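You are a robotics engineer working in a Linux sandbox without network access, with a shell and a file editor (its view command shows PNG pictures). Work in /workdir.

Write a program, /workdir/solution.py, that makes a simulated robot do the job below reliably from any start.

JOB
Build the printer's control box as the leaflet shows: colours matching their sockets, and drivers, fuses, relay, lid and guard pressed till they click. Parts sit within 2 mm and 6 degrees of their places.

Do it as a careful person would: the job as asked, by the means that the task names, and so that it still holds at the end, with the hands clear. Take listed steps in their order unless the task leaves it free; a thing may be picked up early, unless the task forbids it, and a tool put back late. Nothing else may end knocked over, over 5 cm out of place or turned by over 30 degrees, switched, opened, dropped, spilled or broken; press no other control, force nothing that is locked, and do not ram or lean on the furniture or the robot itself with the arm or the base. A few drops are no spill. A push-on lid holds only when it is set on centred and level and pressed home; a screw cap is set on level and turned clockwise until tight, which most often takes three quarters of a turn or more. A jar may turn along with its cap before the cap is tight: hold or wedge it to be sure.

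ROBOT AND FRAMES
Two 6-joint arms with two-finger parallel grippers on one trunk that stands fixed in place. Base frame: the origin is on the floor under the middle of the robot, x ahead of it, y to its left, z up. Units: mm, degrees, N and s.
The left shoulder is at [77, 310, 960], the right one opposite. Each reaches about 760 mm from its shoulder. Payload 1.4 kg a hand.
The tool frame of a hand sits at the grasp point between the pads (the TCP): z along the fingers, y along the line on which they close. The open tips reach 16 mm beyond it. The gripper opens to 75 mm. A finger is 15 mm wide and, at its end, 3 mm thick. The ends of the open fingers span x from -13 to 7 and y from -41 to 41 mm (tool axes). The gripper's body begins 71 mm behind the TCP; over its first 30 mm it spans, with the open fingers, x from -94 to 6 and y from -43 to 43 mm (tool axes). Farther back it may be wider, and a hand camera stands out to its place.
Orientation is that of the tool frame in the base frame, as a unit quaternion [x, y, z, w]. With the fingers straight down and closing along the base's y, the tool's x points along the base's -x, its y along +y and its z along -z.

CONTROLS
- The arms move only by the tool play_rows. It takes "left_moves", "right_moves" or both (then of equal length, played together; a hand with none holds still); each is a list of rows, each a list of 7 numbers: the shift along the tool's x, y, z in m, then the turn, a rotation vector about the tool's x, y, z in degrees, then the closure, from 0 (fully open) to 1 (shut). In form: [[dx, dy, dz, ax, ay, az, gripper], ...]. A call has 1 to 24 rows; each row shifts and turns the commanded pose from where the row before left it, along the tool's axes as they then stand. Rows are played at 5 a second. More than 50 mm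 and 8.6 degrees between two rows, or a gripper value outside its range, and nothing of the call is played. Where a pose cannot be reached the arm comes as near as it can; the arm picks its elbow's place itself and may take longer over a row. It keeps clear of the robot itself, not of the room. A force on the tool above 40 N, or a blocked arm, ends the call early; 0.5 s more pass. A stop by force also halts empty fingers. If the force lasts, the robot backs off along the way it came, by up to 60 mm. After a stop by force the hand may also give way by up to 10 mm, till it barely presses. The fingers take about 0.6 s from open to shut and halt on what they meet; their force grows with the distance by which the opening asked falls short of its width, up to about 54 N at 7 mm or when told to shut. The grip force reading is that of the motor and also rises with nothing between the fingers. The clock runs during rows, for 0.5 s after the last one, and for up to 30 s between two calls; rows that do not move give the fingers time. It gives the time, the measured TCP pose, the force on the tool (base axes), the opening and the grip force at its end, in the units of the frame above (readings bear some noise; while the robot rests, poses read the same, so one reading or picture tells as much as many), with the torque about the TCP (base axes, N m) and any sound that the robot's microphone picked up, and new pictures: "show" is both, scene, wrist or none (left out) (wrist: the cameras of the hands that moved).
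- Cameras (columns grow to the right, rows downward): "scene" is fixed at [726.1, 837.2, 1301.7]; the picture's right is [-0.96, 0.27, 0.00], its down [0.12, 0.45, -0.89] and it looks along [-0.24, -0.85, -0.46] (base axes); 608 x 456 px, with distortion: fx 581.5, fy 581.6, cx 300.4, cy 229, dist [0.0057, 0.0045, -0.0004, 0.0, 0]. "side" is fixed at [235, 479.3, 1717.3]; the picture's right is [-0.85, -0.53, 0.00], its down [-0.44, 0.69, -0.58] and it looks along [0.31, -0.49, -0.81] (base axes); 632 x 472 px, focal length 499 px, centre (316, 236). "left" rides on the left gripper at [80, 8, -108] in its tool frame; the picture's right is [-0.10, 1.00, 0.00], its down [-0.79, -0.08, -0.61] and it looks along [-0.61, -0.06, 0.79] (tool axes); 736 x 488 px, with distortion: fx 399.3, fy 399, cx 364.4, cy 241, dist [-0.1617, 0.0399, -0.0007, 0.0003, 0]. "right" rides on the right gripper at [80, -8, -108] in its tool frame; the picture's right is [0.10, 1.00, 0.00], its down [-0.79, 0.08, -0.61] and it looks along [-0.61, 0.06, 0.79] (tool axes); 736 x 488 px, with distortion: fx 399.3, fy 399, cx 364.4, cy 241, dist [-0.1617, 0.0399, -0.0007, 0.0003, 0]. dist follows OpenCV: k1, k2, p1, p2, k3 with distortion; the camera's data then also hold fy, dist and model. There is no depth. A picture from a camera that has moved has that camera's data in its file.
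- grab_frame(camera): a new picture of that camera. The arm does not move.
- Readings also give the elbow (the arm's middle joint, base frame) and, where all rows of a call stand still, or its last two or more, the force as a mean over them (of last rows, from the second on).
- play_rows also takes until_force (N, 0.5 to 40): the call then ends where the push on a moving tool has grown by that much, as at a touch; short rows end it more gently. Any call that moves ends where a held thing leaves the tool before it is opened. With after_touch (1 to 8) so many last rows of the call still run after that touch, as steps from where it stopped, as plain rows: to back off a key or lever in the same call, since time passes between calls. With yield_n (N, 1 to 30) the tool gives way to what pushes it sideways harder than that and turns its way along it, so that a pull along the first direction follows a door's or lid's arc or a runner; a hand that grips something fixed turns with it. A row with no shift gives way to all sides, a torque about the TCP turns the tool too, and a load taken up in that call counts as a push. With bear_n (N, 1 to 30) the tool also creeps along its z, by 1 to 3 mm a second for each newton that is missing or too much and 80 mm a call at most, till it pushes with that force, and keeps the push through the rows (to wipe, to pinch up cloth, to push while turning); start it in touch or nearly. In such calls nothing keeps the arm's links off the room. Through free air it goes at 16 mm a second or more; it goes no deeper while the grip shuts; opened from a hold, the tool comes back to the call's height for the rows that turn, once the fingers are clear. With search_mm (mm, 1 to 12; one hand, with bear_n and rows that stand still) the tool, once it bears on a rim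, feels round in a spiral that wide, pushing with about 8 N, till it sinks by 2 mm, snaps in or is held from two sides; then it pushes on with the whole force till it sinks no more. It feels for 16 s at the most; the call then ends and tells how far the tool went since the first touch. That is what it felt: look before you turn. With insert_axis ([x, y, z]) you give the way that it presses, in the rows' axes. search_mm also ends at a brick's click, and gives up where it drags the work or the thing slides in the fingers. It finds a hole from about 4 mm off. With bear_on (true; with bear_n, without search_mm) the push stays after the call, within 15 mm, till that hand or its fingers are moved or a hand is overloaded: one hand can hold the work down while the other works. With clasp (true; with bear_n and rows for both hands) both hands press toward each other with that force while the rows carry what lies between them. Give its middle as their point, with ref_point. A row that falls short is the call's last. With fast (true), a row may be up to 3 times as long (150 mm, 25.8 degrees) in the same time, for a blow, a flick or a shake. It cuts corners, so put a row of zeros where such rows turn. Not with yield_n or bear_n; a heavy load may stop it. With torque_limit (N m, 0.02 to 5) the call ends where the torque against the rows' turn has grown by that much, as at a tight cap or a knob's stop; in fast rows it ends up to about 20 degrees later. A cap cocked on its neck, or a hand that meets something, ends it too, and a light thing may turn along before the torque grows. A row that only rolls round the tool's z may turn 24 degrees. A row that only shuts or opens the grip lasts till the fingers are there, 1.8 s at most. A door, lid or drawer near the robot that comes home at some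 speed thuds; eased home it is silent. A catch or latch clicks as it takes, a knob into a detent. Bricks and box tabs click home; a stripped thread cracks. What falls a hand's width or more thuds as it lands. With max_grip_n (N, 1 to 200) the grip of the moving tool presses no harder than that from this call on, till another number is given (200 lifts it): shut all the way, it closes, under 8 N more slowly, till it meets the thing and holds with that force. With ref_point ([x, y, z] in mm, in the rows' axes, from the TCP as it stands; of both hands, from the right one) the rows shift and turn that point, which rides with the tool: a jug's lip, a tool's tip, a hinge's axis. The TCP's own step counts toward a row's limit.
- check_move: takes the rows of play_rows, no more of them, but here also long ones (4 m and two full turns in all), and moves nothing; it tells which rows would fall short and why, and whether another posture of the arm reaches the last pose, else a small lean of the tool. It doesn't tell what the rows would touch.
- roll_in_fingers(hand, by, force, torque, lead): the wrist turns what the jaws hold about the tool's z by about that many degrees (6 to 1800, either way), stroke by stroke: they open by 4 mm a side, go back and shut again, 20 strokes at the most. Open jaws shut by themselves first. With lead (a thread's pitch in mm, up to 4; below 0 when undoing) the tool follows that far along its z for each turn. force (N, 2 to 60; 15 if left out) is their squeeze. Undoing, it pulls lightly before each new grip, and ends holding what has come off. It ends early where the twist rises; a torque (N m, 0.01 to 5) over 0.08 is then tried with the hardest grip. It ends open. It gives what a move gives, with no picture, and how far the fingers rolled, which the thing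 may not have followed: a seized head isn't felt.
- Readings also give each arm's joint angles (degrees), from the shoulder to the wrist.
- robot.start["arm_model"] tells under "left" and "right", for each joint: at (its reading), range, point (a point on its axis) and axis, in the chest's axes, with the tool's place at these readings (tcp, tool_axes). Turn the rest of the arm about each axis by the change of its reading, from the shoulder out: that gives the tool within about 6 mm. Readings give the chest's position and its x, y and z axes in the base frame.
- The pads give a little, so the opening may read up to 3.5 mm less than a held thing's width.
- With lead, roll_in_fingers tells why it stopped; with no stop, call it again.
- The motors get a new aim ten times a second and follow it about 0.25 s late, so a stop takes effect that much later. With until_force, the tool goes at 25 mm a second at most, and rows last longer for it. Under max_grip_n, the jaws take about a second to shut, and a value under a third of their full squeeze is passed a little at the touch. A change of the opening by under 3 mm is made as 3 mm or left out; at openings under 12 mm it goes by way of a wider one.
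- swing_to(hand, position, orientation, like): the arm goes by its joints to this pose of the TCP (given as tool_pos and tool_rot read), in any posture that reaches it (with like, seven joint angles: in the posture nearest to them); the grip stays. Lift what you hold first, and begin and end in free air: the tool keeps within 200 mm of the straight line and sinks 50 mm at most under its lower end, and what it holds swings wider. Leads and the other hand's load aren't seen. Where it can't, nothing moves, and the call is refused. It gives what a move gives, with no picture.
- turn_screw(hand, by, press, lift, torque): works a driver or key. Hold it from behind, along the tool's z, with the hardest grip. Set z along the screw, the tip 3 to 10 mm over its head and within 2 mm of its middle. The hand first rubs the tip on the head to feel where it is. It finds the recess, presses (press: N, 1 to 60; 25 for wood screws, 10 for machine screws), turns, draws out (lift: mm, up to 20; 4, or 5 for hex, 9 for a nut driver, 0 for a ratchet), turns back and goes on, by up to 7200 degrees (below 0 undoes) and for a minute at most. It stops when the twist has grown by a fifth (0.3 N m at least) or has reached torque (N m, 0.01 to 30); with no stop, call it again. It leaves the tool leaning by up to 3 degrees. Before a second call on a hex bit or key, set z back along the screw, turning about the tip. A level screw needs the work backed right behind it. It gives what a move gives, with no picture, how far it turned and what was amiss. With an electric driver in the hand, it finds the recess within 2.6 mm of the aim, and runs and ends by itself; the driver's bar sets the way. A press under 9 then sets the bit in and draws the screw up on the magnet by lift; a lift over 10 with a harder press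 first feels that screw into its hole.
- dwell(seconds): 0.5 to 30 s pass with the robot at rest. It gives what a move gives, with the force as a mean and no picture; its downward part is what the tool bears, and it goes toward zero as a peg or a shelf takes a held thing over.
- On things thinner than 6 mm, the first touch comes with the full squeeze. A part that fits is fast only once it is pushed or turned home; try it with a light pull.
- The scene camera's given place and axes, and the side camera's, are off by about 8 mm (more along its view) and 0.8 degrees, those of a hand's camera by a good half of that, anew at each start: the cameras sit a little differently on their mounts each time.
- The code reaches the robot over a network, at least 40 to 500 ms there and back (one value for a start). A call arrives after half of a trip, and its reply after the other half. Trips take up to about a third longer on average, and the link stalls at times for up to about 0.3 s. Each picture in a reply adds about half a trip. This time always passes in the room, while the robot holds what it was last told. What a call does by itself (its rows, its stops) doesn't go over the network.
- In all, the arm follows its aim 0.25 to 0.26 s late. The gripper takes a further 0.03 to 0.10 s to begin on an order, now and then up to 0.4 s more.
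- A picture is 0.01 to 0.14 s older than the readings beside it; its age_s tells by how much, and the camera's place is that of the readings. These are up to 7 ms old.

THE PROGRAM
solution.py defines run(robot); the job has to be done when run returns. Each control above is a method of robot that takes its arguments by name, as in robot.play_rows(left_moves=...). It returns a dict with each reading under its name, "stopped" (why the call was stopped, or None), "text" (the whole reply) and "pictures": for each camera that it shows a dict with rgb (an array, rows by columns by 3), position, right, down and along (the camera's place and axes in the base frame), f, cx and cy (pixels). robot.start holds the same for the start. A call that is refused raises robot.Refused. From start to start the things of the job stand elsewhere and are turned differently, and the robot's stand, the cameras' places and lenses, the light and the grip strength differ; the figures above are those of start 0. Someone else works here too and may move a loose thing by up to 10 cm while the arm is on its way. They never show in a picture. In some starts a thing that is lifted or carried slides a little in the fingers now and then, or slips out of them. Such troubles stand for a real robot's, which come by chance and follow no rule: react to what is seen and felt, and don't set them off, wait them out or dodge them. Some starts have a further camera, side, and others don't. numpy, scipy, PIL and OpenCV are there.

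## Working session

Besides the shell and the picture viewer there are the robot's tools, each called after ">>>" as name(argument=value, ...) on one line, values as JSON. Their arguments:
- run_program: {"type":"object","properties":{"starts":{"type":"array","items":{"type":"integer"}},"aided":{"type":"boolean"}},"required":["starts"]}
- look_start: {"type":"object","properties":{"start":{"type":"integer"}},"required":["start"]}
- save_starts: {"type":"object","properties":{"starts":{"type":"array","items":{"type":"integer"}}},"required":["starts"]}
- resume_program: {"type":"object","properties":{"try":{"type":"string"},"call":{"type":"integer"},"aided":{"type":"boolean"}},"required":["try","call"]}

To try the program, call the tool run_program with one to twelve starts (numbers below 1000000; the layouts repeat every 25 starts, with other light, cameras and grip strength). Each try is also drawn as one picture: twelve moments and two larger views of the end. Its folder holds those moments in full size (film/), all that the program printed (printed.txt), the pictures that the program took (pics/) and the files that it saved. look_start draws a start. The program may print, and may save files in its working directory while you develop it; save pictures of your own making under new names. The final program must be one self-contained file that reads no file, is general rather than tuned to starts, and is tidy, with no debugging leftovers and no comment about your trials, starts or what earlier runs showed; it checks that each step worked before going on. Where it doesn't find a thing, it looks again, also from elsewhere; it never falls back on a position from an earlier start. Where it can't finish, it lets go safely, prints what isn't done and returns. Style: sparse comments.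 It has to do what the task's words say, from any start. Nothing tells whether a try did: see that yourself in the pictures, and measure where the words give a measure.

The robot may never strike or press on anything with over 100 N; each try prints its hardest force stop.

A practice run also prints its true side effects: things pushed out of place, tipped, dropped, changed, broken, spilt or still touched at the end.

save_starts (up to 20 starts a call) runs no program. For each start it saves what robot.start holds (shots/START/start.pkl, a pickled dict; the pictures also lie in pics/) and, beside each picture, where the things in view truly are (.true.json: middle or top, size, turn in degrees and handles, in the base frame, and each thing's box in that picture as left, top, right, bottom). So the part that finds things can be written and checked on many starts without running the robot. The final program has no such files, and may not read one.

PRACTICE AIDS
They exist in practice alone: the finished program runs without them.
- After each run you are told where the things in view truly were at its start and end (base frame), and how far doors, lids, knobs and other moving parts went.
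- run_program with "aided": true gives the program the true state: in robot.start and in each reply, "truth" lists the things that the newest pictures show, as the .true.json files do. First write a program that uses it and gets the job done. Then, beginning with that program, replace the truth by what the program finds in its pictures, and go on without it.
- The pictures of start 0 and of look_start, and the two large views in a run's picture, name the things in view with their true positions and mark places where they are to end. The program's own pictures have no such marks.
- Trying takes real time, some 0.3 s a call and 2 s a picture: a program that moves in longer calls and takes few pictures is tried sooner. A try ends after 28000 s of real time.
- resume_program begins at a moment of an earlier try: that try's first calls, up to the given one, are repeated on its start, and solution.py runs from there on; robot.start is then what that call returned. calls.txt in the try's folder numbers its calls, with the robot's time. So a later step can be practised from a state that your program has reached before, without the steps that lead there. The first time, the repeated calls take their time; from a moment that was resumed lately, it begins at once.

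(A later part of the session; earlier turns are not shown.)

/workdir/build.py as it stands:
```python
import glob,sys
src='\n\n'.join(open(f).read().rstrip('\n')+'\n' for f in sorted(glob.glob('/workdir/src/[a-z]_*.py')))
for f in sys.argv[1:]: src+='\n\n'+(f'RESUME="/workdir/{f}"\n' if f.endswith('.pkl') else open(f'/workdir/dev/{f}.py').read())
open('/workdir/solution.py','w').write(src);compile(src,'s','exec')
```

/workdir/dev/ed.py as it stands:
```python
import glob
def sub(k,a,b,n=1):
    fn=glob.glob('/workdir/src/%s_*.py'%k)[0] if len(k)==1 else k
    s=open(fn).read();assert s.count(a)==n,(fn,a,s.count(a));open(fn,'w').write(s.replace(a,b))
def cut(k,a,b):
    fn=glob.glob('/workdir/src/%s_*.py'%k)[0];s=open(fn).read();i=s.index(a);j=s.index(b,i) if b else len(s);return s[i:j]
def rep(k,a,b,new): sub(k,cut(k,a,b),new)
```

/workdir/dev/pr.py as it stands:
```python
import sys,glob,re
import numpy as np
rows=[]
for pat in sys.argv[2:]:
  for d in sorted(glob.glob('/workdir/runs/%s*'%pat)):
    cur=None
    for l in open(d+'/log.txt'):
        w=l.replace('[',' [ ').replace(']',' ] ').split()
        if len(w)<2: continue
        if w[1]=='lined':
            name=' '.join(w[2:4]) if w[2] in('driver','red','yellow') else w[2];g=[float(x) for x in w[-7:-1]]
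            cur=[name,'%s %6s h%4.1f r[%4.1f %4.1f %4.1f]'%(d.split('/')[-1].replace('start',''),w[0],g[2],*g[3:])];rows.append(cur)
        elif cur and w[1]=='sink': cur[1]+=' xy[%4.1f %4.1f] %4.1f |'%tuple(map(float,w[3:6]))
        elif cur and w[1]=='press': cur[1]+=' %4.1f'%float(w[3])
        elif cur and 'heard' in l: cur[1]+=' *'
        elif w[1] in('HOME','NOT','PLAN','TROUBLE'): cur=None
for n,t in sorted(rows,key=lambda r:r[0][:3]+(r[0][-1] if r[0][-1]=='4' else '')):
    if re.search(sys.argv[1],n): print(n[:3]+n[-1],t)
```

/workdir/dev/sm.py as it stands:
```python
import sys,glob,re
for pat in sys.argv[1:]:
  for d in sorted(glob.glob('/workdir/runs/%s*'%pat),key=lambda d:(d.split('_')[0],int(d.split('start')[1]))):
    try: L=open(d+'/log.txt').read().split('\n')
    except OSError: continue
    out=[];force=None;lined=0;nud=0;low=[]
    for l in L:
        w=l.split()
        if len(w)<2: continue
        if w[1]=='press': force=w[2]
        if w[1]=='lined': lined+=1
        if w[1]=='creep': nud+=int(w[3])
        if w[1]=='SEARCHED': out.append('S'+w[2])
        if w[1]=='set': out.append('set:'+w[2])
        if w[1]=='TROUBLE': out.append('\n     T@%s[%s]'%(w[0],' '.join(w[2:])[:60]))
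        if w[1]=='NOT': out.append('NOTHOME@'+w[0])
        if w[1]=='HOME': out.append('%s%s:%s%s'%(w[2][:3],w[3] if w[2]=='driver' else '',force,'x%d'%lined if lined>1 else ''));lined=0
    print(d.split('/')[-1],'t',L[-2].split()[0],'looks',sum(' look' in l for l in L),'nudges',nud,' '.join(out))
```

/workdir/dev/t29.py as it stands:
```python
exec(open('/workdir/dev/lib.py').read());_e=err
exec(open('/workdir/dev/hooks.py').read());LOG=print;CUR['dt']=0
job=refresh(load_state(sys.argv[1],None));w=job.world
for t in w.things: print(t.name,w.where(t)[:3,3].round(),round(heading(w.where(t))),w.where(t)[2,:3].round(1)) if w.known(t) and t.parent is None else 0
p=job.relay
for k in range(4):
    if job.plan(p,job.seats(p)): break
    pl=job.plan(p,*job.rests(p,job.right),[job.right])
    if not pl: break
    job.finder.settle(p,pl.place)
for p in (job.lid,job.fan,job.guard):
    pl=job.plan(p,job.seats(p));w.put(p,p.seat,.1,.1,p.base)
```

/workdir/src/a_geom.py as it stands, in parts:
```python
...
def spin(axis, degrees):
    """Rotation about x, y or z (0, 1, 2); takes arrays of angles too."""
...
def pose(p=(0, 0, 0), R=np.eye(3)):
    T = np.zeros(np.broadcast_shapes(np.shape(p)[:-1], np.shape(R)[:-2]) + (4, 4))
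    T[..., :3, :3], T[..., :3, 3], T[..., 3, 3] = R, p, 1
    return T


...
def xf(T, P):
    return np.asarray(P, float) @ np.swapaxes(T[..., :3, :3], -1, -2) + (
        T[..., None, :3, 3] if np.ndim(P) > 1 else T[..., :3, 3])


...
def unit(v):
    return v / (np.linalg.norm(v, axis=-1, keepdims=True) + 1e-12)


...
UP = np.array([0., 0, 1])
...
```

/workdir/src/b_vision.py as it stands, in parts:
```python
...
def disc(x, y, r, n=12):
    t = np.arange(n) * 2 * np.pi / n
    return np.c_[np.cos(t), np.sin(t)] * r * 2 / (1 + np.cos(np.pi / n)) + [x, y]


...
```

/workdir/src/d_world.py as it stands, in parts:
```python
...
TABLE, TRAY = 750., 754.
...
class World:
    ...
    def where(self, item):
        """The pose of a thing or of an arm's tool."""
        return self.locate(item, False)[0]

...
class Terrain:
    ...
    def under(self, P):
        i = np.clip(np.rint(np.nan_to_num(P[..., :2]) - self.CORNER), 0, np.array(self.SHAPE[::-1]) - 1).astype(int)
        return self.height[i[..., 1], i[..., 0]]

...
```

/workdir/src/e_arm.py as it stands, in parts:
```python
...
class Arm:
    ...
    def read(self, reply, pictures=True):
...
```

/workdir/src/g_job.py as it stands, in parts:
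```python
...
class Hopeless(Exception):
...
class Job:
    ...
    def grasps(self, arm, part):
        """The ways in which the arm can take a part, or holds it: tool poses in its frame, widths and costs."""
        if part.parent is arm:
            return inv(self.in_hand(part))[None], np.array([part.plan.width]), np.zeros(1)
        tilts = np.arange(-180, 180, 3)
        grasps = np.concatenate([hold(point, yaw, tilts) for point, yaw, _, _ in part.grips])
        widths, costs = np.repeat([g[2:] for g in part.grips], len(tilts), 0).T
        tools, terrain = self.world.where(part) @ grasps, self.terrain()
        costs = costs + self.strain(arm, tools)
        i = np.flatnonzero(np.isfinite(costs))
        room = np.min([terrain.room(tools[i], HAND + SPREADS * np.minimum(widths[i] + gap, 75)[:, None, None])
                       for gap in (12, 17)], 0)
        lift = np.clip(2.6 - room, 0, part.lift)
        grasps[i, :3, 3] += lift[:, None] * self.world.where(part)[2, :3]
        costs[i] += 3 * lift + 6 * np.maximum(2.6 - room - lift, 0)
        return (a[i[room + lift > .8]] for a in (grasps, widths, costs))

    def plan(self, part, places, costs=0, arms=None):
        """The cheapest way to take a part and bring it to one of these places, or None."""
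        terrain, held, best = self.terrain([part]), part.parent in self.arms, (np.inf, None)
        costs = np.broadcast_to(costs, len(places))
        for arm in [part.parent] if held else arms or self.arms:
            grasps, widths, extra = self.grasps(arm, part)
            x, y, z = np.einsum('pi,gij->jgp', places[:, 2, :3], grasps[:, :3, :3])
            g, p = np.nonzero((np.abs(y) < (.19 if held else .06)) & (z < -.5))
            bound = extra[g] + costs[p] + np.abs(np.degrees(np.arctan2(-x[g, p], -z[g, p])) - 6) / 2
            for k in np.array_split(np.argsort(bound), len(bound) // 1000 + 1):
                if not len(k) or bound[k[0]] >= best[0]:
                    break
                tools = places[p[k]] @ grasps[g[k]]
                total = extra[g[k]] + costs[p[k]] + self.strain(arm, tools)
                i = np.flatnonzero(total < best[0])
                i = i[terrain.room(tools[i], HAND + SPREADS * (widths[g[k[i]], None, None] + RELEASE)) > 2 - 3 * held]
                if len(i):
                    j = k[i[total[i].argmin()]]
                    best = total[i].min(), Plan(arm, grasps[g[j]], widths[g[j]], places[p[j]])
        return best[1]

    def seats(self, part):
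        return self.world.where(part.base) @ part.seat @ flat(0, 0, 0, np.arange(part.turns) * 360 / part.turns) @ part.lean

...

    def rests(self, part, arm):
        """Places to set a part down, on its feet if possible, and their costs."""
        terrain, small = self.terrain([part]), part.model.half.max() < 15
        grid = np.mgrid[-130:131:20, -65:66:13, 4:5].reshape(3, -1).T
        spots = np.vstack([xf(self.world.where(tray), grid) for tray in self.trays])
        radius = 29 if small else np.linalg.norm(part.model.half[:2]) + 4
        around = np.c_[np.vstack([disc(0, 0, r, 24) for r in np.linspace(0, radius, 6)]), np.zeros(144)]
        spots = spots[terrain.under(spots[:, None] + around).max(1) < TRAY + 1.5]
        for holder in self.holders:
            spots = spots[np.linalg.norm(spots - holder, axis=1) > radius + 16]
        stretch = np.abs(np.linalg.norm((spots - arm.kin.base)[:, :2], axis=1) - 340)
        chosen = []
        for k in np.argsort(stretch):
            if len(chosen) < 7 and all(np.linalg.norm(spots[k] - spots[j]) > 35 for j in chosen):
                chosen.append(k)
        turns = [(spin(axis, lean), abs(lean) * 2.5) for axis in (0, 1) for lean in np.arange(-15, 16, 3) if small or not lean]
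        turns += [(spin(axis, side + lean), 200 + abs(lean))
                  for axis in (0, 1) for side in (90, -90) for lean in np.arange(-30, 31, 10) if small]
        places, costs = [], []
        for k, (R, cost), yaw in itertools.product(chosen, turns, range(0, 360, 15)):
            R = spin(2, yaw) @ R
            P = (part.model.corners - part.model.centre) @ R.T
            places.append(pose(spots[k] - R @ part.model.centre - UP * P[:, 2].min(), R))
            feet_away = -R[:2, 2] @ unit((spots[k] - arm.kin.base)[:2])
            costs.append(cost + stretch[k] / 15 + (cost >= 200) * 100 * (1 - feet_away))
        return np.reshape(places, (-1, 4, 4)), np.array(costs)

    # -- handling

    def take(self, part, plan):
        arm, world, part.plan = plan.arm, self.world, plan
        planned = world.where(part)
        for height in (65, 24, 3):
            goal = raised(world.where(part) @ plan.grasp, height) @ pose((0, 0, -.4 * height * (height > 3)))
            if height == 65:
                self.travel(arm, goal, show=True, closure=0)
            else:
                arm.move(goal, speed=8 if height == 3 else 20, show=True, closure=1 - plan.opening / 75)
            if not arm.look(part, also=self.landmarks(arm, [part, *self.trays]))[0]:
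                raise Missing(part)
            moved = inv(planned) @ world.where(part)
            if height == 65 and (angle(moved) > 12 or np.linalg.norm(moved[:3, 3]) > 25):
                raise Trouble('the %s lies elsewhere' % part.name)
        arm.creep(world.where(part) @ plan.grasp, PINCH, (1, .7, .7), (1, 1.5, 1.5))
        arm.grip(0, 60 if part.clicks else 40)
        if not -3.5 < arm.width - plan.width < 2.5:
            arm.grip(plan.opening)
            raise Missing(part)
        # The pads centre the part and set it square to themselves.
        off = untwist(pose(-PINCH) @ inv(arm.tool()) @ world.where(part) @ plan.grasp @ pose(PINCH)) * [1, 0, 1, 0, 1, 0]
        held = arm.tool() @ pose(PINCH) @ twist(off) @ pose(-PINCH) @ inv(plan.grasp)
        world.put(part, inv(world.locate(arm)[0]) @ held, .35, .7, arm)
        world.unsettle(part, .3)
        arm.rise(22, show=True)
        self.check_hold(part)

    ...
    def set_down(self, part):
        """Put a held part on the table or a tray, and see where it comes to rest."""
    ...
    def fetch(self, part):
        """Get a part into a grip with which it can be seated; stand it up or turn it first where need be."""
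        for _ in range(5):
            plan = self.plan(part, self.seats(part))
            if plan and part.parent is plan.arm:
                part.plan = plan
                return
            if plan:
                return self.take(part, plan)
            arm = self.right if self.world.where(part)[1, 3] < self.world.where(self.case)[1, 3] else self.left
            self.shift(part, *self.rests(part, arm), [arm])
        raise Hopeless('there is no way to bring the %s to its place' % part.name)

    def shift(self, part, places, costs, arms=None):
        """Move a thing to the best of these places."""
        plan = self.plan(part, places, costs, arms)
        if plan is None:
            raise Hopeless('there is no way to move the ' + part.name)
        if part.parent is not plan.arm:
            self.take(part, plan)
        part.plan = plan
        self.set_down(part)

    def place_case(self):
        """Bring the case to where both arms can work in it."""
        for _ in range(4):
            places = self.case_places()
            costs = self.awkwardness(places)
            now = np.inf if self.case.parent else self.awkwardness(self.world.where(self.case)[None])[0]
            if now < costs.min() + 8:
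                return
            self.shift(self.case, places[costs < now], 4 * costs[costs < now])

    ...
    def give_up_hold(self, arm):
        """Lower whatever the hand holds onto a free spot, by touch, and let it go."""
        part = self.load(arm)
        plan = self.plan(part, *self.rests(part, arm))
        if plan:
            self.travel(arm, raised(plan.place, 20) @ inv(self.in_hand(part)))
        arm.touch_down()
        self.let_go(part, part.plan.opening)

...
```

```bash
cd /workdir; python - <<'E'
exec(open('/workdir/dev/ed.py').read())
sub('g',"    def plan(self, part, places, costs=0, arms=None):","    def plan(self, part, places, costs=0, tilts=(-58, 58)):")
sub('g',"if held else arms or self.arms:","if held else self.arms:")
rep('g',"            g, p = np.nonzero((np.abs(y)","            for k in np.array_split","""            tilt = np.degrees(np.arctan2(-x, -z))
            g, p = np.nonzero((np.abs(y) < (.19 if held else .06)) & (tilts[0] < tilt) & (tilt < tilts[1]))
            bound = extra[g] + costs[p] + np.abs(tilt[g, p] - 6) / 2
""")
rep('g',"    def rests(self, part, arm):","    # -- handling",'''    def rests(self, part):
        """Places to set a part down and their costs: on its feet if possible, else ready to be stood up."""
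        terrain, small = self.terrain([part]), part.model.half.max() < 15
        grid = np.mgrid[-130:131:20, -65:66:13, 4:5].reshape(3, -1).T
        spots = np.vstack([xf(self.world.where(tray), grid) for tray in self.trays])
        radius = 29 if small else np.linalg.norm(part.model.half[:2]) + 4
        around = np.c_[np.vstack([disc(0, 0, r, 24) for r in np.linspace(0, radius, 6)]), np.zeros(144)]
        spots = spots[terrain.under(spots[:, None] + around).max(1) < TRAY + 1.5]
        for holder in self.holders:
            spots = spots[np.linalg.norm(spots - holder, axis=1) > radius + 16]
        turns = [(spin(axis, lean), abs(lean) * 2.5) for axis in (0, 1) for lean in range(-15, 16, 3) if small or not lean]
        turns += [(spin(axis, side + lean), 200 + abs(lean))
                  for axis in (0, 1) for side in (90, -90) for lean in range(-30, 31, 10) if small]
        R = (spin(2, np.arange(0, 360, 15))[:, None] @ [R for R, _ in turns]).reshape(-1, 3, 3)
        cost = np.tile([cost for _, cost in turns], 24)
        origins = -R @ part.model.centre - np.outer(((part.model.corners - part.model.centre) @ R[:, 2].T).min(0), UP)
        places, costs = [np.empty((0, 4, 4))], [[]]
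        for arm, reach in itertools.product(self.arms, (320, 420)):
            out, chosen = (spots - arm.kin.base)[:, :2], []
            far = np.linalg.norm(out, axis=1)
            for k in np.argsort(np.abs(far - reach) + np.abs(out[:, 1]) / 5):
                if len(chosen) < 4 and all(np.linalg.norm(spots[k] - spots[j]) > 40 for j in chosen):
                    chosen.append(k)
                    feet_away = -R[:, :2, 2] @ unit(out[k])
                    places.append(pose(spots[k] + origins, R))
                    costs.append(cost + np.where(cost < 200, 0, 100 * (1 - feet_away) + abs(far[k] - 420) / 4))
        return np.concatenate(places), np.concatenate(costs)

''')
rep('g',"            plan = self.plan(part, self.seats(part))","        raise Hopeless('there is no way to bring","""            plan = self.plan(part, self.seats(part), tilts=(-16, 38))
            if plan:
                return self.take(part, plan)
            self.shift(part, *self.rests(part))
""")
rep('g',"    def shift(self","    def place_case",'''    def shift(self, part, places, costs):
        """Move a thing to the best of these places."""
        plan = self.plan(part, places, costs)
        if plan is None:
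            raise Hopeless('there is no way to move the ' + part.name)
        self.take(part, plan)
        self.set_down(part)

''')
sub('g',"""        planned = world.where(part)
""","""        if part.parent is arm:
            return
        planned = world.where(part)
""")
sub('g',"*self.rests(part, arm))","*self.rests(part))")
sub('dev/t29.py',"job.plan(p,*job.rests(p,job.right),[job.right])","job.plan(p,*job.rests(p))")
sub('dev/t29.py',"if job.plan(p,job.seats(p)): break","if job.plan(p,job.seats(p),tilts=(-16,38)): break")
sub('dev/t29.py',"for p in (job.lid,job.fan,job.guard):","for p in ():")
E
for f in runs/024_start2/state*relay.pkl runs/024_start[36]/state*relay.pkl runs/017_start14/state*relay.pkl; do python dev/t29.py $f | grep PLAN | grep -v "None 2 "; echo; done;  python build.py show hooks runs/024_start1/state_239_yellowfuse.pkl
```

```text
PLAN relay right w 19.0 tilt 10 9 [-17.  62.  54.  51.  88.  -6.] [ 14.  41.  93.  45.  97. 105.] to [ 463. -173.  762.] yaw 90 up 0.00 cpu 0.3
PLAN relay right w 19.0 tilt -30 54 [-2. 47. 99. 33. 58. 88.] [ -5.  33. 131. -39.  71. -14.] to [ 524. -306.  755.] yaw -165 up 0.99 cpu 1.3
PLAN relay right w 15.2 tilt 6 6 [   3.   50.   76.   52.   82. -103.] [38. 59. 57. 56. 92. 35.] to [437.  -2. 764.] yaw 91 up 1.00 cpu 0.0

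PLAN relay right w 19.0 tilt 6 6 [-11.  52.  77.  45.  91.  -9.] [  -3.   41.   97.   45.   86. -109.] to [ 472. -372.  762.] yaw -75 up 0.00 cpu 0.4
PLAN relay right w 19.0 tilt -21 57 [  8.  41. 106.  30. 112. -98.] [ 68.  62.  72.   3. 133.  35.] to [386. 214. 755.] yaw -165 up 0.98 cpu 0.7
PLAN relay left w 15.2 tilt 6 5 [ 18.  31. 113.  37.  86. -57.] [44. 48. 78. 52. 94. 36.] to [359. -16. 764.] yaw -97 up 1.00 cpu 0.1

PLAN relay right w 19.0 tilt -0 -0 [-33.  61.  59.  56.  87.  51.] [  53.   68.   44.   65.   88. -112.] to [440.  89. 761.] yaw -15 up 0.00 cpu 0.4
PLAN relay left w 19.0 tilt 48 -39 [ 32.  30. 137. -29. 103.  17.] [ 55.  34. 132.  17. 127. -89.] to [338. 132. 754.] yaw -150 up 1.00 cpu 1.0
PLAN relay left w 15.2 tilt 6 6 [ 30.  29. 115.  35.  86. -23.] [52. 50. 75. 55. 92. 51.] to [301. -74. 763.] yaw -98 up 1.00 cpu 0.0

PLAN relay right w 15.2 tilt 39 -21 [-29.  47.  93.   1.  75. -16.] [-19.  66.  55.  77.  84.  11.] to [ 430. -407.  773.] yaw -120 up -0.50 cpu 0.5
PLAN relay right w 15.2 tilt 48 -36 [-10.  23. 149. -40. 102.  14.] [-31.  27. 141.  10.  52.  90.] to [ 341. -305.  755.] yaw 150 up 0.99 cpu 0.7
PLAN relay right w 15.2 tilt 6 6 [  3.  20. 128.  26.  83. -56.] [ 39.  34. 103.  36.  93.  46.] to [336. -58. 764.] yaw 83 up 1.00 cpu 0.0
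```

>>> resume_program(try="024_start1", call=239)

```text
start 1: the program ran to its end; ended at 1303 s after 191 calls; force stops 0; side effects: none; picture: runs/025_start1/film.png
truly, at the start (base frame, mm): controller case middle [472.0, 55.0, 761.0], turned 102.0 degrees; main board middle [465.0, 253.0, 765.0], turned -93.0 degrees; case fan middle [420.0, -242.0, 759.0], turned -91.0 degrees; stepper driver middle [436.0, 394.0, 765.0], turned -93.0 degrees; stepper driver middle [435.0, 352.0, 765.0], turned -93.0 degrees; stepper driver middle [501.0, 391.0, 765.0], turned -93.0 degrees; stepper driver middle [500.0, 349.0, 765.0], turned -93.0 degrees; blade fuse middle [439.0, 442.0, 764.0], turned -93.0 degrees; blade fuse middle [504.0, 439.0, 764.0], turned -93.0 degrees; relay middle [458.0, -344.0, 762.0], turned 104.0 degrees; case lid middle [453.0, -110.0, 781.0], turned 126.0 degrees; fan guard middle [467.0, -410.0, 754.0], turned -113.0 degrees; lid tray middle [461.0, -205.0, 754.0], turned -91.0 degrees; board tray middle [464.0, 331.0, 755.0], turned -93.0 degrees; battery cell middle [610.0, 540.0, 759.0], turned 0.0 degrees; battery cell middle [620.0, 575.0, 759.0], turned 0.0 degrees
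truly, at the end (base frame, mm): controller case middle [423.0, 77.0, 761.0], turned -113.0 degrees; main board middle [424.0, 77.0, 772.0], turned -113.0 degrees; case fan middle [423.0, 77.0, 811.0], turned -23.0 degrees; stepper driver middle [457.0, 102.0, 776.0], turned -113.0 degrees; stepper driver middle [447.0, 80.0, 776.0], turned -113.0 degrees; stepper driver middle [438.0, 58.0, 776.0], turned -113.0 degrees; stepper driver middle [429.0, 36.0, 776.0], turned -113.0 degrees; blade fuse middle [420.0, 120.0, 774.0], turned -113.0 degrees; blade fuse middle [413.0, 104.0, 774.0], turned -113.0 degrees; relay middle [393.0, 56.0, 776.0], turned 67.0 degrees; case lid middle [423.0, 77.0, 795.0], turned -113.0 degrees; fan guard middle [423.0, 77.0, 821.0], turned -113.0 degrees; board tray middle [463.0, 331.0, 755.0], turned -92.0 degrees; red lead middle [483.0, -470.0, 752.0]; green lead middle [483.0, -538.0, 752.0]; lid tray middle [461.0, -205.0, 754.0], turned -91.0 degrees
truly, parts that move: brass insert slides from 0 (shut) to 3 (open) mm: 0 at the start, 0 to 0 on the way, 0 at the end
Again with the relay: the relay is not where it was.
The control box is built.
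t 1302.5
```

```bash
cd /workdir; python dev/sm.py 025; python dev/pr.py . 025; grep -A22 "took yellow" runs/025_start1/log.txt | cut -c1-120
```

```text
025_start1 t 1294.0 looks 62 nudges 59 yel:15 
     T@920.0[the relay is not where it was] S18s set:relay set:relay rel:21 lid:15 fan:2.5 gua:7
fann 025_1 1222.8 h24.3 r[-0.5 -0.0 -0.1] xy[-0.2  0.1] 13.9 |  5.9 -0.5
guad 025_1 1281.2 h 7.2 r[ 0.0  1.1 -0.0] xy[-0.9  0.6]  4.4 |  4.1 * -0.9
lidd 025_1 1162.4 h 4.6 r[-0.6 -0.8 -0.2] xy[ 0.1 -0.7]  2.0 | -0.4 -1.6 -2.4 * -4.1
rely 025_1 1088.9 h12.9 r[-0.7 -0.1 -0.1] xy[ 0.1 -0.1]  7.5 |  7.5  7.3  7.2  6.7  6.4 *  0.9
yele 025_1  819.9 h11.7 r[ 0.2  0.4 -0.1] xy[-0.5  0.6]  7.5 |  5.9  5.2  4.2 *  0.1
 800.0  took yellow fuse 5.6 [ 0.19 -0.71  0.34 -0.06  0.05 -0.13]
 807.0   look004 l yellow fuse 0.56,s0 n24
 807.0       + board 0.46,s1/0.46,s1 n389
 811.1   look005 l yellow fuse 0.47,s0/0.54,s0/0.56,s4 n26
 811.1       + board 0.45,s2/0.45,s0 n355
 816.3   creep True 2
 817.4   look006 l yellow fuse 0.62,s0 n26
 817.4       + board 0.44,s1/0.44,s0 n359
 817.4   creep True 0
 819.9   look007 l yellow fuse 0.58,s0 n26
 819.9       + board 0.44,s0/0.45,s0 n358
 819.9  lined yellow fuse (0, 0) [-0.43 -1.54 11.71  0.2   0.41 -0.08]
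 823.3   sink [-0.45  0.55  7.46] [-0.16  0.2   1.29]
 825.2   press 3 5.92 [-0.35  0.62] [ 0.87 -0.99  4.16]
 827.1   press 7 5.22 [-0.26  0.96] [ 0.78 -0.69  8.15]
 829.0   press 11 4.20 [-0.08  1.39] [ 0.37 -0.81 12.37]
 830.8    >> ['heard: snap']
 830.8   press 15 0.11 [0.12 2.01] [ 0.81 -0.68 15.21]
 837.9   look008 l board 0.44,s0/0.44,s0 n378; yellow fuse 0.51,s1/0.54,s0 n50
 837.9 HOME yellow fuse [-0.16 -0.13  0.1  -0.01 -0.13  0.1 ]
 837.9 PLAN relay None 2 cpu 0.0
 837.9 PLAN relay right w 19.0 tilt -27 57 [-22.  63.  66.  67.  68.  44.] [ 68.  71.  55.  -4. 105.  10.] to [385. 304.
 851.0   look009 r fan NO 0.43,s0 n49; relay 0.81,s2 n98
```

```bash
cd /workdir; grep -A12 "PLAN relay right" runs/025_start1/log.txt | head -24 | cut -c1-170; python build.py show hooks
```

```text
 837.9 PLAN relay right w 19.0 tilt -27 57 [-22.  63.  66.  67.  68.  44.] [ 68.  71.  55.  -4. 105.  10.] to [385. 304. 755.] yaw -135 up 0.99 cpu 0.9
 851.0   look009 r fan NO 0.43,s0 n49; relay 0.81,s2 n98
 854.6   look010 r relay 0.70,s1 n94
 857.9   look011 r relay 0.71,s2 n106
 863.3   creep True 3
 868.5   look012 r relay 0.66,s3 n89
 868.5  took relay 18.2 [-0.38  0.29 -1.22 -0.05 -0.18 -0.35]
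 879.5   look013 r relay 0.65,s0 n90
 911.1   creep False 14
 913.2   sink [-0.16 -0.13  0.1 ] [-2.74 -5.4   3.85]
 920.0   look014 r relay NO 0.23,s12/0.22,s11/0.22,s7 n111
 920.0 TROUBLE the relay is not where it was
 937.5   look015 l 
```

>>> run_program(starts=[0,2,4,5,7,8])

```text
start 0: the program ran to its end; ended at 522 s after 215 calls; force stops 0; side effects: none; picture: runs/026_start0/film.png
truly, at the start (base frame, mm): controller case middle [602.0, -50.0, 761.0], turned -179.0 degrees; main board middle [539.0, 133.0, 765.0], turned -90.0 degrees; case fan middle [564.0, -421.0, 759.0], turned -38.0 degrees; stepper driver middle [505.0, 274.0, 765.0], turned -90.0 degrees; stepper driver middle [505.0, 232.0, 765.0], turned -90.0 degrees; stepper driver middle [570.0, 273.0, 765.0], turned -90.0 degrees; stepper driver middle [570.0, 231.0, 765.0], turned -90.0 degrees; blade fuse middle [505.0, 321.0, 764.0], turned -90.0 degrees; blade fuse middle [570.0, 321.0, 764.0], turned -90.0 degrees; relay middle [524.0, -511.0, 758.0], turned -102.0 degrees; case lid middle [529.0, -210.0, 781.0], turned -91.0 degrees; fan guard middle [560.0, -313.0, 758.0], turned -135.0 degrees; lid tray middle [524.0, -288.0, 754.0], turned -91.0 degrees; board tray middle [535.0, 211.0, 755.0], turned -90.0 degrees
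truly, at the end (base frame, mm): controller case middle [471.0, -31.0, 761.0], turned 89.0 degrees; main board middle [529.0, 143.0, 765.0], turned 147.0 degrees; case fan middle [564.0, -421.0, 759.0], turned -38.0 degrees; stepper driver middle [505.0, 274.0, 765.0], turned -90.0 degrees; stepper driver middle [505.0, 232.0, 765.0], turned -90.0 degrees; stepper driver middle [570.0, 273.0, 765.0], turned -90.0 degrees; stepper driver middle [570.0, 231.0, 765.0], turned -90.0 degrees; blade fuse middle [505.0, 321.0, 764.0], turned -90.0 degrees; blade fuse middle [570.0, 321.0, 764.0], turned -90.0 degrees; relay middle [524.0, -511.0, 758.0], turned -102.0 degrees; case lid middle [529.0, -210.0, 781.0], turned -91.0 degrees; fan guard middle [560.0, -313.0, 758.0], turned -135.0 degrees; lid tray middle [524.0, -288.0, 754.0], turned -91.0 degrees; board tray middle [535.0, 211.0, 755.0], turned -90.0 degrees; red lead middle [533.0, -570.0, 752.0]; green lead middle [533.0, -638.0, 752.0]
truly, parts that move: brass insert slides from 0 (shut) to 3 (open) mm: 0 at the start, 0 to 0 on the way, 0 at the end
Stopped: the board does not go in.
Not done: board, driver 1, driver 2, driver 3, driver 4, red fuse, yellow fuse, relay, lid, fan, guard
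t 522.0

start 2: the program ran to its end; ended at 935 s after 362 calls; force stops 0; side effects: none; picture: runs/026_start2/film.png
truly, at the start (base frame, mm): controller case middle [567.0, 1.0, 761.0], turned -83.0 degrees; main board middle [518.0, 208.0, 765.0], turned -88.0 degrees; case fan middle [478.0, -303.0, 759.0], turned -90.0 degrees; stepper driver middle [478.0, 347.0, 765.0], turned -88.0 degrees; stepper driver middle [480.0, 305.0, 765.0], turned -88.0 degrees; stepper driver middle [543.0, 349.0, 765.0], turned -88.0 degrees; stepper driver middle [545.0, 307.0, 765.0], turned -88.0 degrees; blade fuse middle [476.0, 394.0, 764.0], turned -88.0 degrees; blade fuse middle [541.0, 397.0, 764.0], turned -88.0 degrees; relay middle [542.0, -440.0, 758.0], turned 168.0 degrees; case lid middle [556.0, -204.0, 781.0], turned -95.0 degrees; fan guard middle [489.0, -368.0, 758.0], turned 8.0 degrees; board tray middle [510.0, 286.0, 755.0], turned -88.0 degrees; lid tray middle [518.0, -265.0, 754.0], turned -90.0 degrees
truly, at the end (base frame, mm): controller case middle [454.0, 39.0, 761.0], turned -88.0 degrees; main board middle [453.0, 39.0, 772.0], turned -88.0 degrees; case fan middle [453.0, 39.0, 811.0], turned -88.0 degrees; stepper driver middle [473.0, 75.0, 776.0], turned -88.0 degrees; stepper driver middle [474.0, 51.0, 776.0], turned -88.0 degrees; stepper driver middle [476.0, 3.0, 777.0], turned -88.0 degrees; stepper driver middle [474.0, 27.0, 776.0], turned -88.0 degrees; blade fuse middle [432.0, 76.0, 774.0], turned -89.0 degrees; blade fuse middle [433.0, 58.0, 774.0], turned -88.0 degrees; relay middle [435.0, 6.0, 776.0], turned 92.0 degrees; case lid middle [454.0, 39.0, 795.0], turned -88.0 degrees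; fan guard middle [454.0, 39.0, 821.0], turned 2.0 degrees; lid tray middle [518.0, -265.0, 754.0], turned -90.0 degrees; board tray middle [510.0, 286.0, 755.0], turned -88.0 degrees; red lead middle [533.0, -520.0, 752.0]; green lead middle [533.0, -588.0, 752.0]
truly, parts that move: brass insert slides from 0 (shut) to 3 (open) mm: 0 at the start, 0 to 0 on the way, 0 at the end; test fan turns from 0 (shut) to 360 (open) degrees: 0 at the start, 0 to 0 on the way, 0 at the end
The control box is built.
t 934.9

start 4: the program ran to its end; ended at 1156 s after 428 calls; force stops 0; side effects: none; picture: runs/026_start4/film.png
truly, at the start (base frame, mm): controller case middle [611.0, -3.0, 761.0], turned 172.0 degrees; main board middle [533.0, 196.0, 765.0], turned -86.0 degrees; case fan middle [465.0, -396.0, 759.0], turned -164.0 degrees; stepper driver middle [489.0, 333.0, 765.0], turned -86.0 degrees; stepper driver middle [492.0, 291.0, 765.0], turned -86.0 degrees; stepper driver middle [554.0, 338.0, 765.0], turned -86.0 degrees; stepper driver middle [557.0, 296.0, 765.0], turned -86.0 degrees; blade fuse middle [486.0, 381.0, 764.0], turned -86.0 degrees; blade fuse middle [551.0, 385.0, 764.0], turned -86.0 degrees; relay middle [631.0, -351.0, 758.0], turned -66.0 degrees; case lid middle [510.0, -206.0, 781.0], turned -89.0 degrees; fan guard middle [548.0, -321.0, 758.0], turned -89.0 degrees; red lead middle [533.0, -520.0, 752.0]; lid tray middle [507.0, -284.0, 754.0], turned -89.0 degrees; green lead middle [533.0, -588.0, 752.0]; blue lead middle [533.0, -656.0, 752.0]
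truly, at the end (base frame, mm): controller case middle [458.0, 26.0, 761.0], turned -90.0 degrees; main board middle [458.0, 26.0, 772.0], turned -90.0 degrees; case fan middle [458.0, 26.0, 811.0], turned -180.0 degrees; stepper driver middle [479.0, 62.0, 776.0], turned -90.0 degrees; stepper driver middle [479.0, 38.0, 776.0], turned -90.0 degrees; stepper driver middle [479.0, -10.0, 776.0], turned -90.0 degrees; stepper driver middle [479.0, 14.0, 776.0], turned -90.0 degrees; blade fuse middle [438.0, 64.0, 774.0], turned -90.0 degrees; blade fuse middle [438.0, 46.0, 774.0], turned -90.0 degrees; relay middle [438.0, -6.0, 776.0], turned -90.0 degrees; case lid middle [458.0, 26.0, 795.0], turned -90.0 degrees; fan guard middle [458.0, 26.0, 821.0], turned -90.0 degrees; lid tray middle [503.0, -284.0, 754.0], turned -89.0 degrees; board tray middle [523.0, 273.0, 755.0], turned -86.0 degrees; red lead middle [533.0, -520.0, 752.0]; green lead middle [533.0, -588.0, 752.0]
truly, parts that move: brass insert slides from 0 (shut) to 3 (open) mm: 0 at the start, 0 to 0 on the way, 0 at the end
Again with the driver 4: the left arm was stopped: stopped in row 4 (left hand): the arm was blocked; the commanded pose is now the measured one.
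Again with the relay: the relay is not where it was.
The control box is built.
t 1156.2

start 5: the program ran to its end; ended at 573 s after 240 calls; force stops 0; side effects: none; picture: runs/026_start5/film.png
truly, at the start (base frame, mm): controller case middle [404.0, 60.0, 761.0], turned 55.0 degrees; main board middle [422.0, 254.0, 765.0], turned -85.0 degrees; case fan middle [386.0, -328.0, 759.0], turned -93.0 degrees; stepper driver middle [375.0, 390.0, 765.0], turned -85.0 degrees; stepper driver middle [378.0, 349.0, 765.0], turned -85.0 degrees; stepper driver middle [439.0, 396.0, 765.0], turned -85.0 degrees; stepper driver middle [443.0, 355.0, 765.0], turned -85.0 degrees; blade fuse middle [370.0, 438.0, 764.0], turned -85.0 degrees; blade fuse middle [435.0, 444.0, 764.0], turned -85.0 degrees; relay middle [457.0, -401.0, 758.0], turned -171.0 degrees; case lid middle [377.0, -192.0, 781.0], turned -60.0 degrees; fan guard middle [450.0, -328.0, 758.0], turned -68.0 degrees; board tray middle [410.0, 331.0, 755.0], turned -85.0 degrees; lid tray middle [405.0, -209.0, 754.0], turned -89.0 degrees; brass insert middle [580.0, 390.0, 772.0], slid to 0.0 (shut 0.0, open 3.0); sensor block middle [580.0, 390.0, 761.0], turned -82.0 degrees
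truly, at the end (base frame, mm): controller case middle [360.0, 43.0, 761.0], turned -98.0 degrees; main board middle [360.0, 43.0, 772.0], turned -98.0 degrees; case fan middle [386.0, -328.0, 759.0], turned -93.0 degrees; stepper driver middle [379.0, 28.0, 776.0], turned -98.0 degrees; stepper driver middle [377.0, 4.0, 779.0], turned -98.0 degrees; stepper driver middle [386.0, 75.0, 776.0], turned -98.0 degrees; stepper driver middle [382.0, 52.0, 776.0], turned -99.0 degrees; blade fuse middle [370.0, 438.0, 764.0], turned -85.0 degrees; blade fuse middle [435.0, 444.0, 764.0], turned -85.0 degrees; relay middle [457.0, -401.0, 758.0], turned -171.0 degrees; case lid middle [377.0, -192.0, 781.0], turned -60.0 degrees; fan guard middle [450.0, -328.0, 758.0], turned -68.0 degrees; board tray middle [410.0, 331.0, 755.0], turned -85.0 degrees; red lead middle [433.0, -470.0, 752.0]; green lead middle [433.0, -538.0, 752.0]; lid tray middle [405.0, -209.0, 754.0], turned -89.0 degrees
truly, parts that move: brass insert slides from 0 (shut) to 3 (open) mm: 0 at the start, 0 to 0 on the way, 0 at the end; test fan turns from 0 (shut) to 360 (open) degrees: 0 at the start, 0 to 0 on the way, 0 at the end
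Stopped: the driver 4 does not go home.
Not done: driver 4, red fuse, yellow fuse, relay, lid, fan, guard
t 573.1

start 7: the program ran to its end; ended at 1070 s after 446 calls; force stops 0; side effects: none; picture: runs/026_start7/film.png
truly, at the start (base frame, mm): controller case middle [540.0, -40.0, 761.0], turned -167.0 degrees; main board middle [520.0, 143.0, 765.0], turned -97.0 degrees; case fan middle [481.0, -388.0, 759.0], turned 156.0 degrees; stepper driver middle [501.0, 286.0, 765.0], turned -97.0 degrees; stepper driver middle [497.0, 244.0, 765.0], turned -97.0 degrees; stepper driver middle [566.0, 279.0, 765.0], turned -97.0 degrees; stepper driver middle [561.0, 237.0, 765.0], turned -97.0 degrees; blade fuse middle [507.0, 334.0, 764.0], turned -97.0 degrees; blade fuse middle [571.0, 326.0, 764.0], turned -97.0 degrees; relay middle [470.0, -458.0, 762.0], turned 143.0 degrees; case lid middle [528.0, -242.0, 781.0], turned -93.0 degrees; fan guard middle [560.0, -405.0, 758.0], turned 143.0 degrees; lid tray middle [519.0, -320.0, 754.0], turned -93.0 degrees; board tray middle [524.0, 221.0, 755.0], turned -97.0 degrees; battery cell middle [660.0, 440.0, 759.0], turned 0.0 degrees
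truly, at the end (base frame, mm): controller case middle [463.0, -16.0, 761.0], turned -90.0 degrees; main board middle [464.0, -16.0, 772.0], turned -90.0 degrees; case fan middle [463.0, -16.0, 811.0], turned -179.0 degrees; stepper driver middle [484.0, -4.0, 776.0], turned -90.0 degrees; stepper driver middle [484.0, 20.0, 776.0], turned -90.0 degrees; stepper driver middle [485.0, -52.0, 776.0], turned -90.0 degrees; stepper driver middle [485.0, -28.0, 776.0], turned -90.0 degrees; blade fuse middle [443.0, 22.0, 774.0], turned -90.0 degrees; blade fuse middle [443.0, 4.0, 774.0], turned -90.0 degrees; relay middle [444.0, -48.0, 776.0], turned -89.0 degrees; case lid middle [463.0, -16.0, 795.0], turned -90.0 degrees; fan guard middle [463.0, -16.0, 821.0], turned -179.0 degrees; lid tray middle [519.0, -320.0, 754.0], turned -93.0 degrees; board tray middle [523.0, 221.0, 755.0], turned -96.0 degrees; red lead middle [533.0, -570.0, 752.0]; green lead middle [533.0, -638.0, 752.0]
truly, parts that move: brass insert slides from 0 (shut) to 3 (open) mm: 0 at the start, 0 to 0 on the way, 0 at the end
Again with the driver 3: the left arm was stopped: stopped in row 4 (left hand): the arm was blocked; the commanded pose is now the measured one.
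The control box is built.
t 1070.5

start 8: the program ran to its end; ended at 1027 s after 334 calls; force stops 0; side effects: none; picture: runs/026_start8/film.png
truly, at the start (base frame, mm): controller case middle [598.0, -17.0, 761.0], turned -77.0 degrees; main board middle [522.0, 191.0, 765.0], turned -94.0 degrees; case fan middle [484.0, -334.0, 759.0], turned -87.0 degrees; stepper driver middle [497.0, 333.0, 765.0], turned -94.0 degrees; stepper driver middle [494.0, 291.0, 765.0], turned -94.0 degrees; stepper driver middle [562.0, 328.0, 765.0], turned -94.0 degrees; stepper driver middle [559.0, 287.0, 765.0], turned -94.0 degrees; blade fuse middle [500.0, 380.0, 764.0], turned -94.0 degrees; blade fuse middle [565.0, 376.0, 764.0], turned -94.0 degrees; relay middle [600.0, -385.0, 762.0], turned 130.0 degrees; case lid middle [543.0, -237.0, 781.0], turned 13.0 degrees; fan guard middle [494.0, -418.0, 758.0], turned -56.0 degrees; lid tray middle [521.0, -294.0, 754.0], turned -87.0 degrees; board tray middle [523.0, 269.0, 755.0], turned -94.0 degrees
truly, at the end (base frame, mm): controller case middle [465.0, 32.0, 761.0], turned -89.0 degrees; main board middle [464.0, 32.0, 772.0], turned -89.0 degrees; case fan middle [484.0, -334.0, 759.0], turned -87.0 degrees; stepper driver middle [485.0, 68.0, 776.0], turned -89.0 degrees; stepper driver middle [485.0, 44.0, 776.0], turned -89.0 degrees; stepper driver middle [485.0, 20.0, 776.0], turned -90.0 degrees; stepper driver middle [486.0, -4.0, 776.0], turned -89.0 degrees; blade fuse middle [444.0, 70.0, 774.0], turned -90.0 degrees; blade fuse middle [444.0, 52.0, 774.0], turned -89.0 degrees; relay middle [533.0, -324.0, 762.0], turned 86.0 degrees; case lid middle [543.0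, -237.0, 781.0], turned 13.0 degrees; fan guard middle [494.0, -418.0, 758.0], turned -56.0 degrees; lid tray middle [521.0, -294.0, 754.0], turned -87.0 degrees; board tray middle [523.0, 269.0, 755.0], turned -94.0 degrees; red lead middle [533.0, -520.0, 752.0]; green lead middle [533.0, -588.0, 752.0]
truly, parts that move: brass insert slides from 0 (shut) to 3 (open) mm: 0 at the start, 0 to 0 on the way, 0 at the end
Again with the relay: the relay is not where it was.
Again with the relay: the relay is not where it was.
Again with the relay: the relay is not where it was.
Again with the relay: the relay is not where it was.
Again with the relay: the relay is not where it was.
Again with the relay: the relay is not where it was.
Again with the relay: the relay is not where it was.
Again with the relay: the relay is not where it was.
Stopped: too many mishaps with the relay.
Not done: relay, lid, fan, guard
t 1027.1
```

```bash
cd /workdir; python dev/sm.py 026
```

```text
026_start0 t 508.7 looks 48 nudges 49 S170s set:case
026_start2 t 927.4 looks 140 nudges 96 S200s set:case boa:2.5 dri1:21 dri2:15 dri3:15 dri4:11 red:15 yel:15 set:relay set:relay rel:21 lid:15 fan:2.5 gua:15
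026_start4 t 1156.2 looks 136 nudges 152 S156s set:case boa:2.5 dri1:15 dri2:21 dri3:18 
     T@558.0[the left arm was stopped: stopped in row 4 (left hand): the ] dri4:15x2 red:15 yel:21 
     T@782.9[the relay is not where it was] S16s set:relay rel:21 lid:18 fan:4 gua:7
026_start5 t 565.9 looks 68 nudges 80 S123s set:case boa:3 dri1:21 dri2:21 dri3:21 NOTHOME@489.4 NOTHOME@513.0 NOTHOME@539.5 NOTHOME@565.9
026_start7 t 1070.5 looks 135 nudges 165 S174s set:case boa:2.5 dri1:15 dri2:15 
     T@456.6[the left arm was stopped: stopped in row 4 (left hand): the ] dri3:15x2 dri4:18 red:15 yel:18 set:relay set:relay rel:18 lid:15 fan:5 gua:15
026_start8 t 1018.1 looks 131 nudges 107 S201s set:case boa:2.5 dri1:18 dri2:15 dri3:18 dri4:15 red:18 yel:15 set:relay 
     T@826.7[the relay is not where it was] S9s 
     T@856.5[the relay is not where it was] S10s 
     T@883.5[the relay is not where it was] S10s 
     T@911.3[the relay is not where it was] S9s 
     T@937.6[the relay is not where it was] S10s 
     T@964.1[the relay is not where it was] S9s 
     T@990.7[the relay is not where it was] S9s 
     T@1018.1[the relay is not where it was]
```

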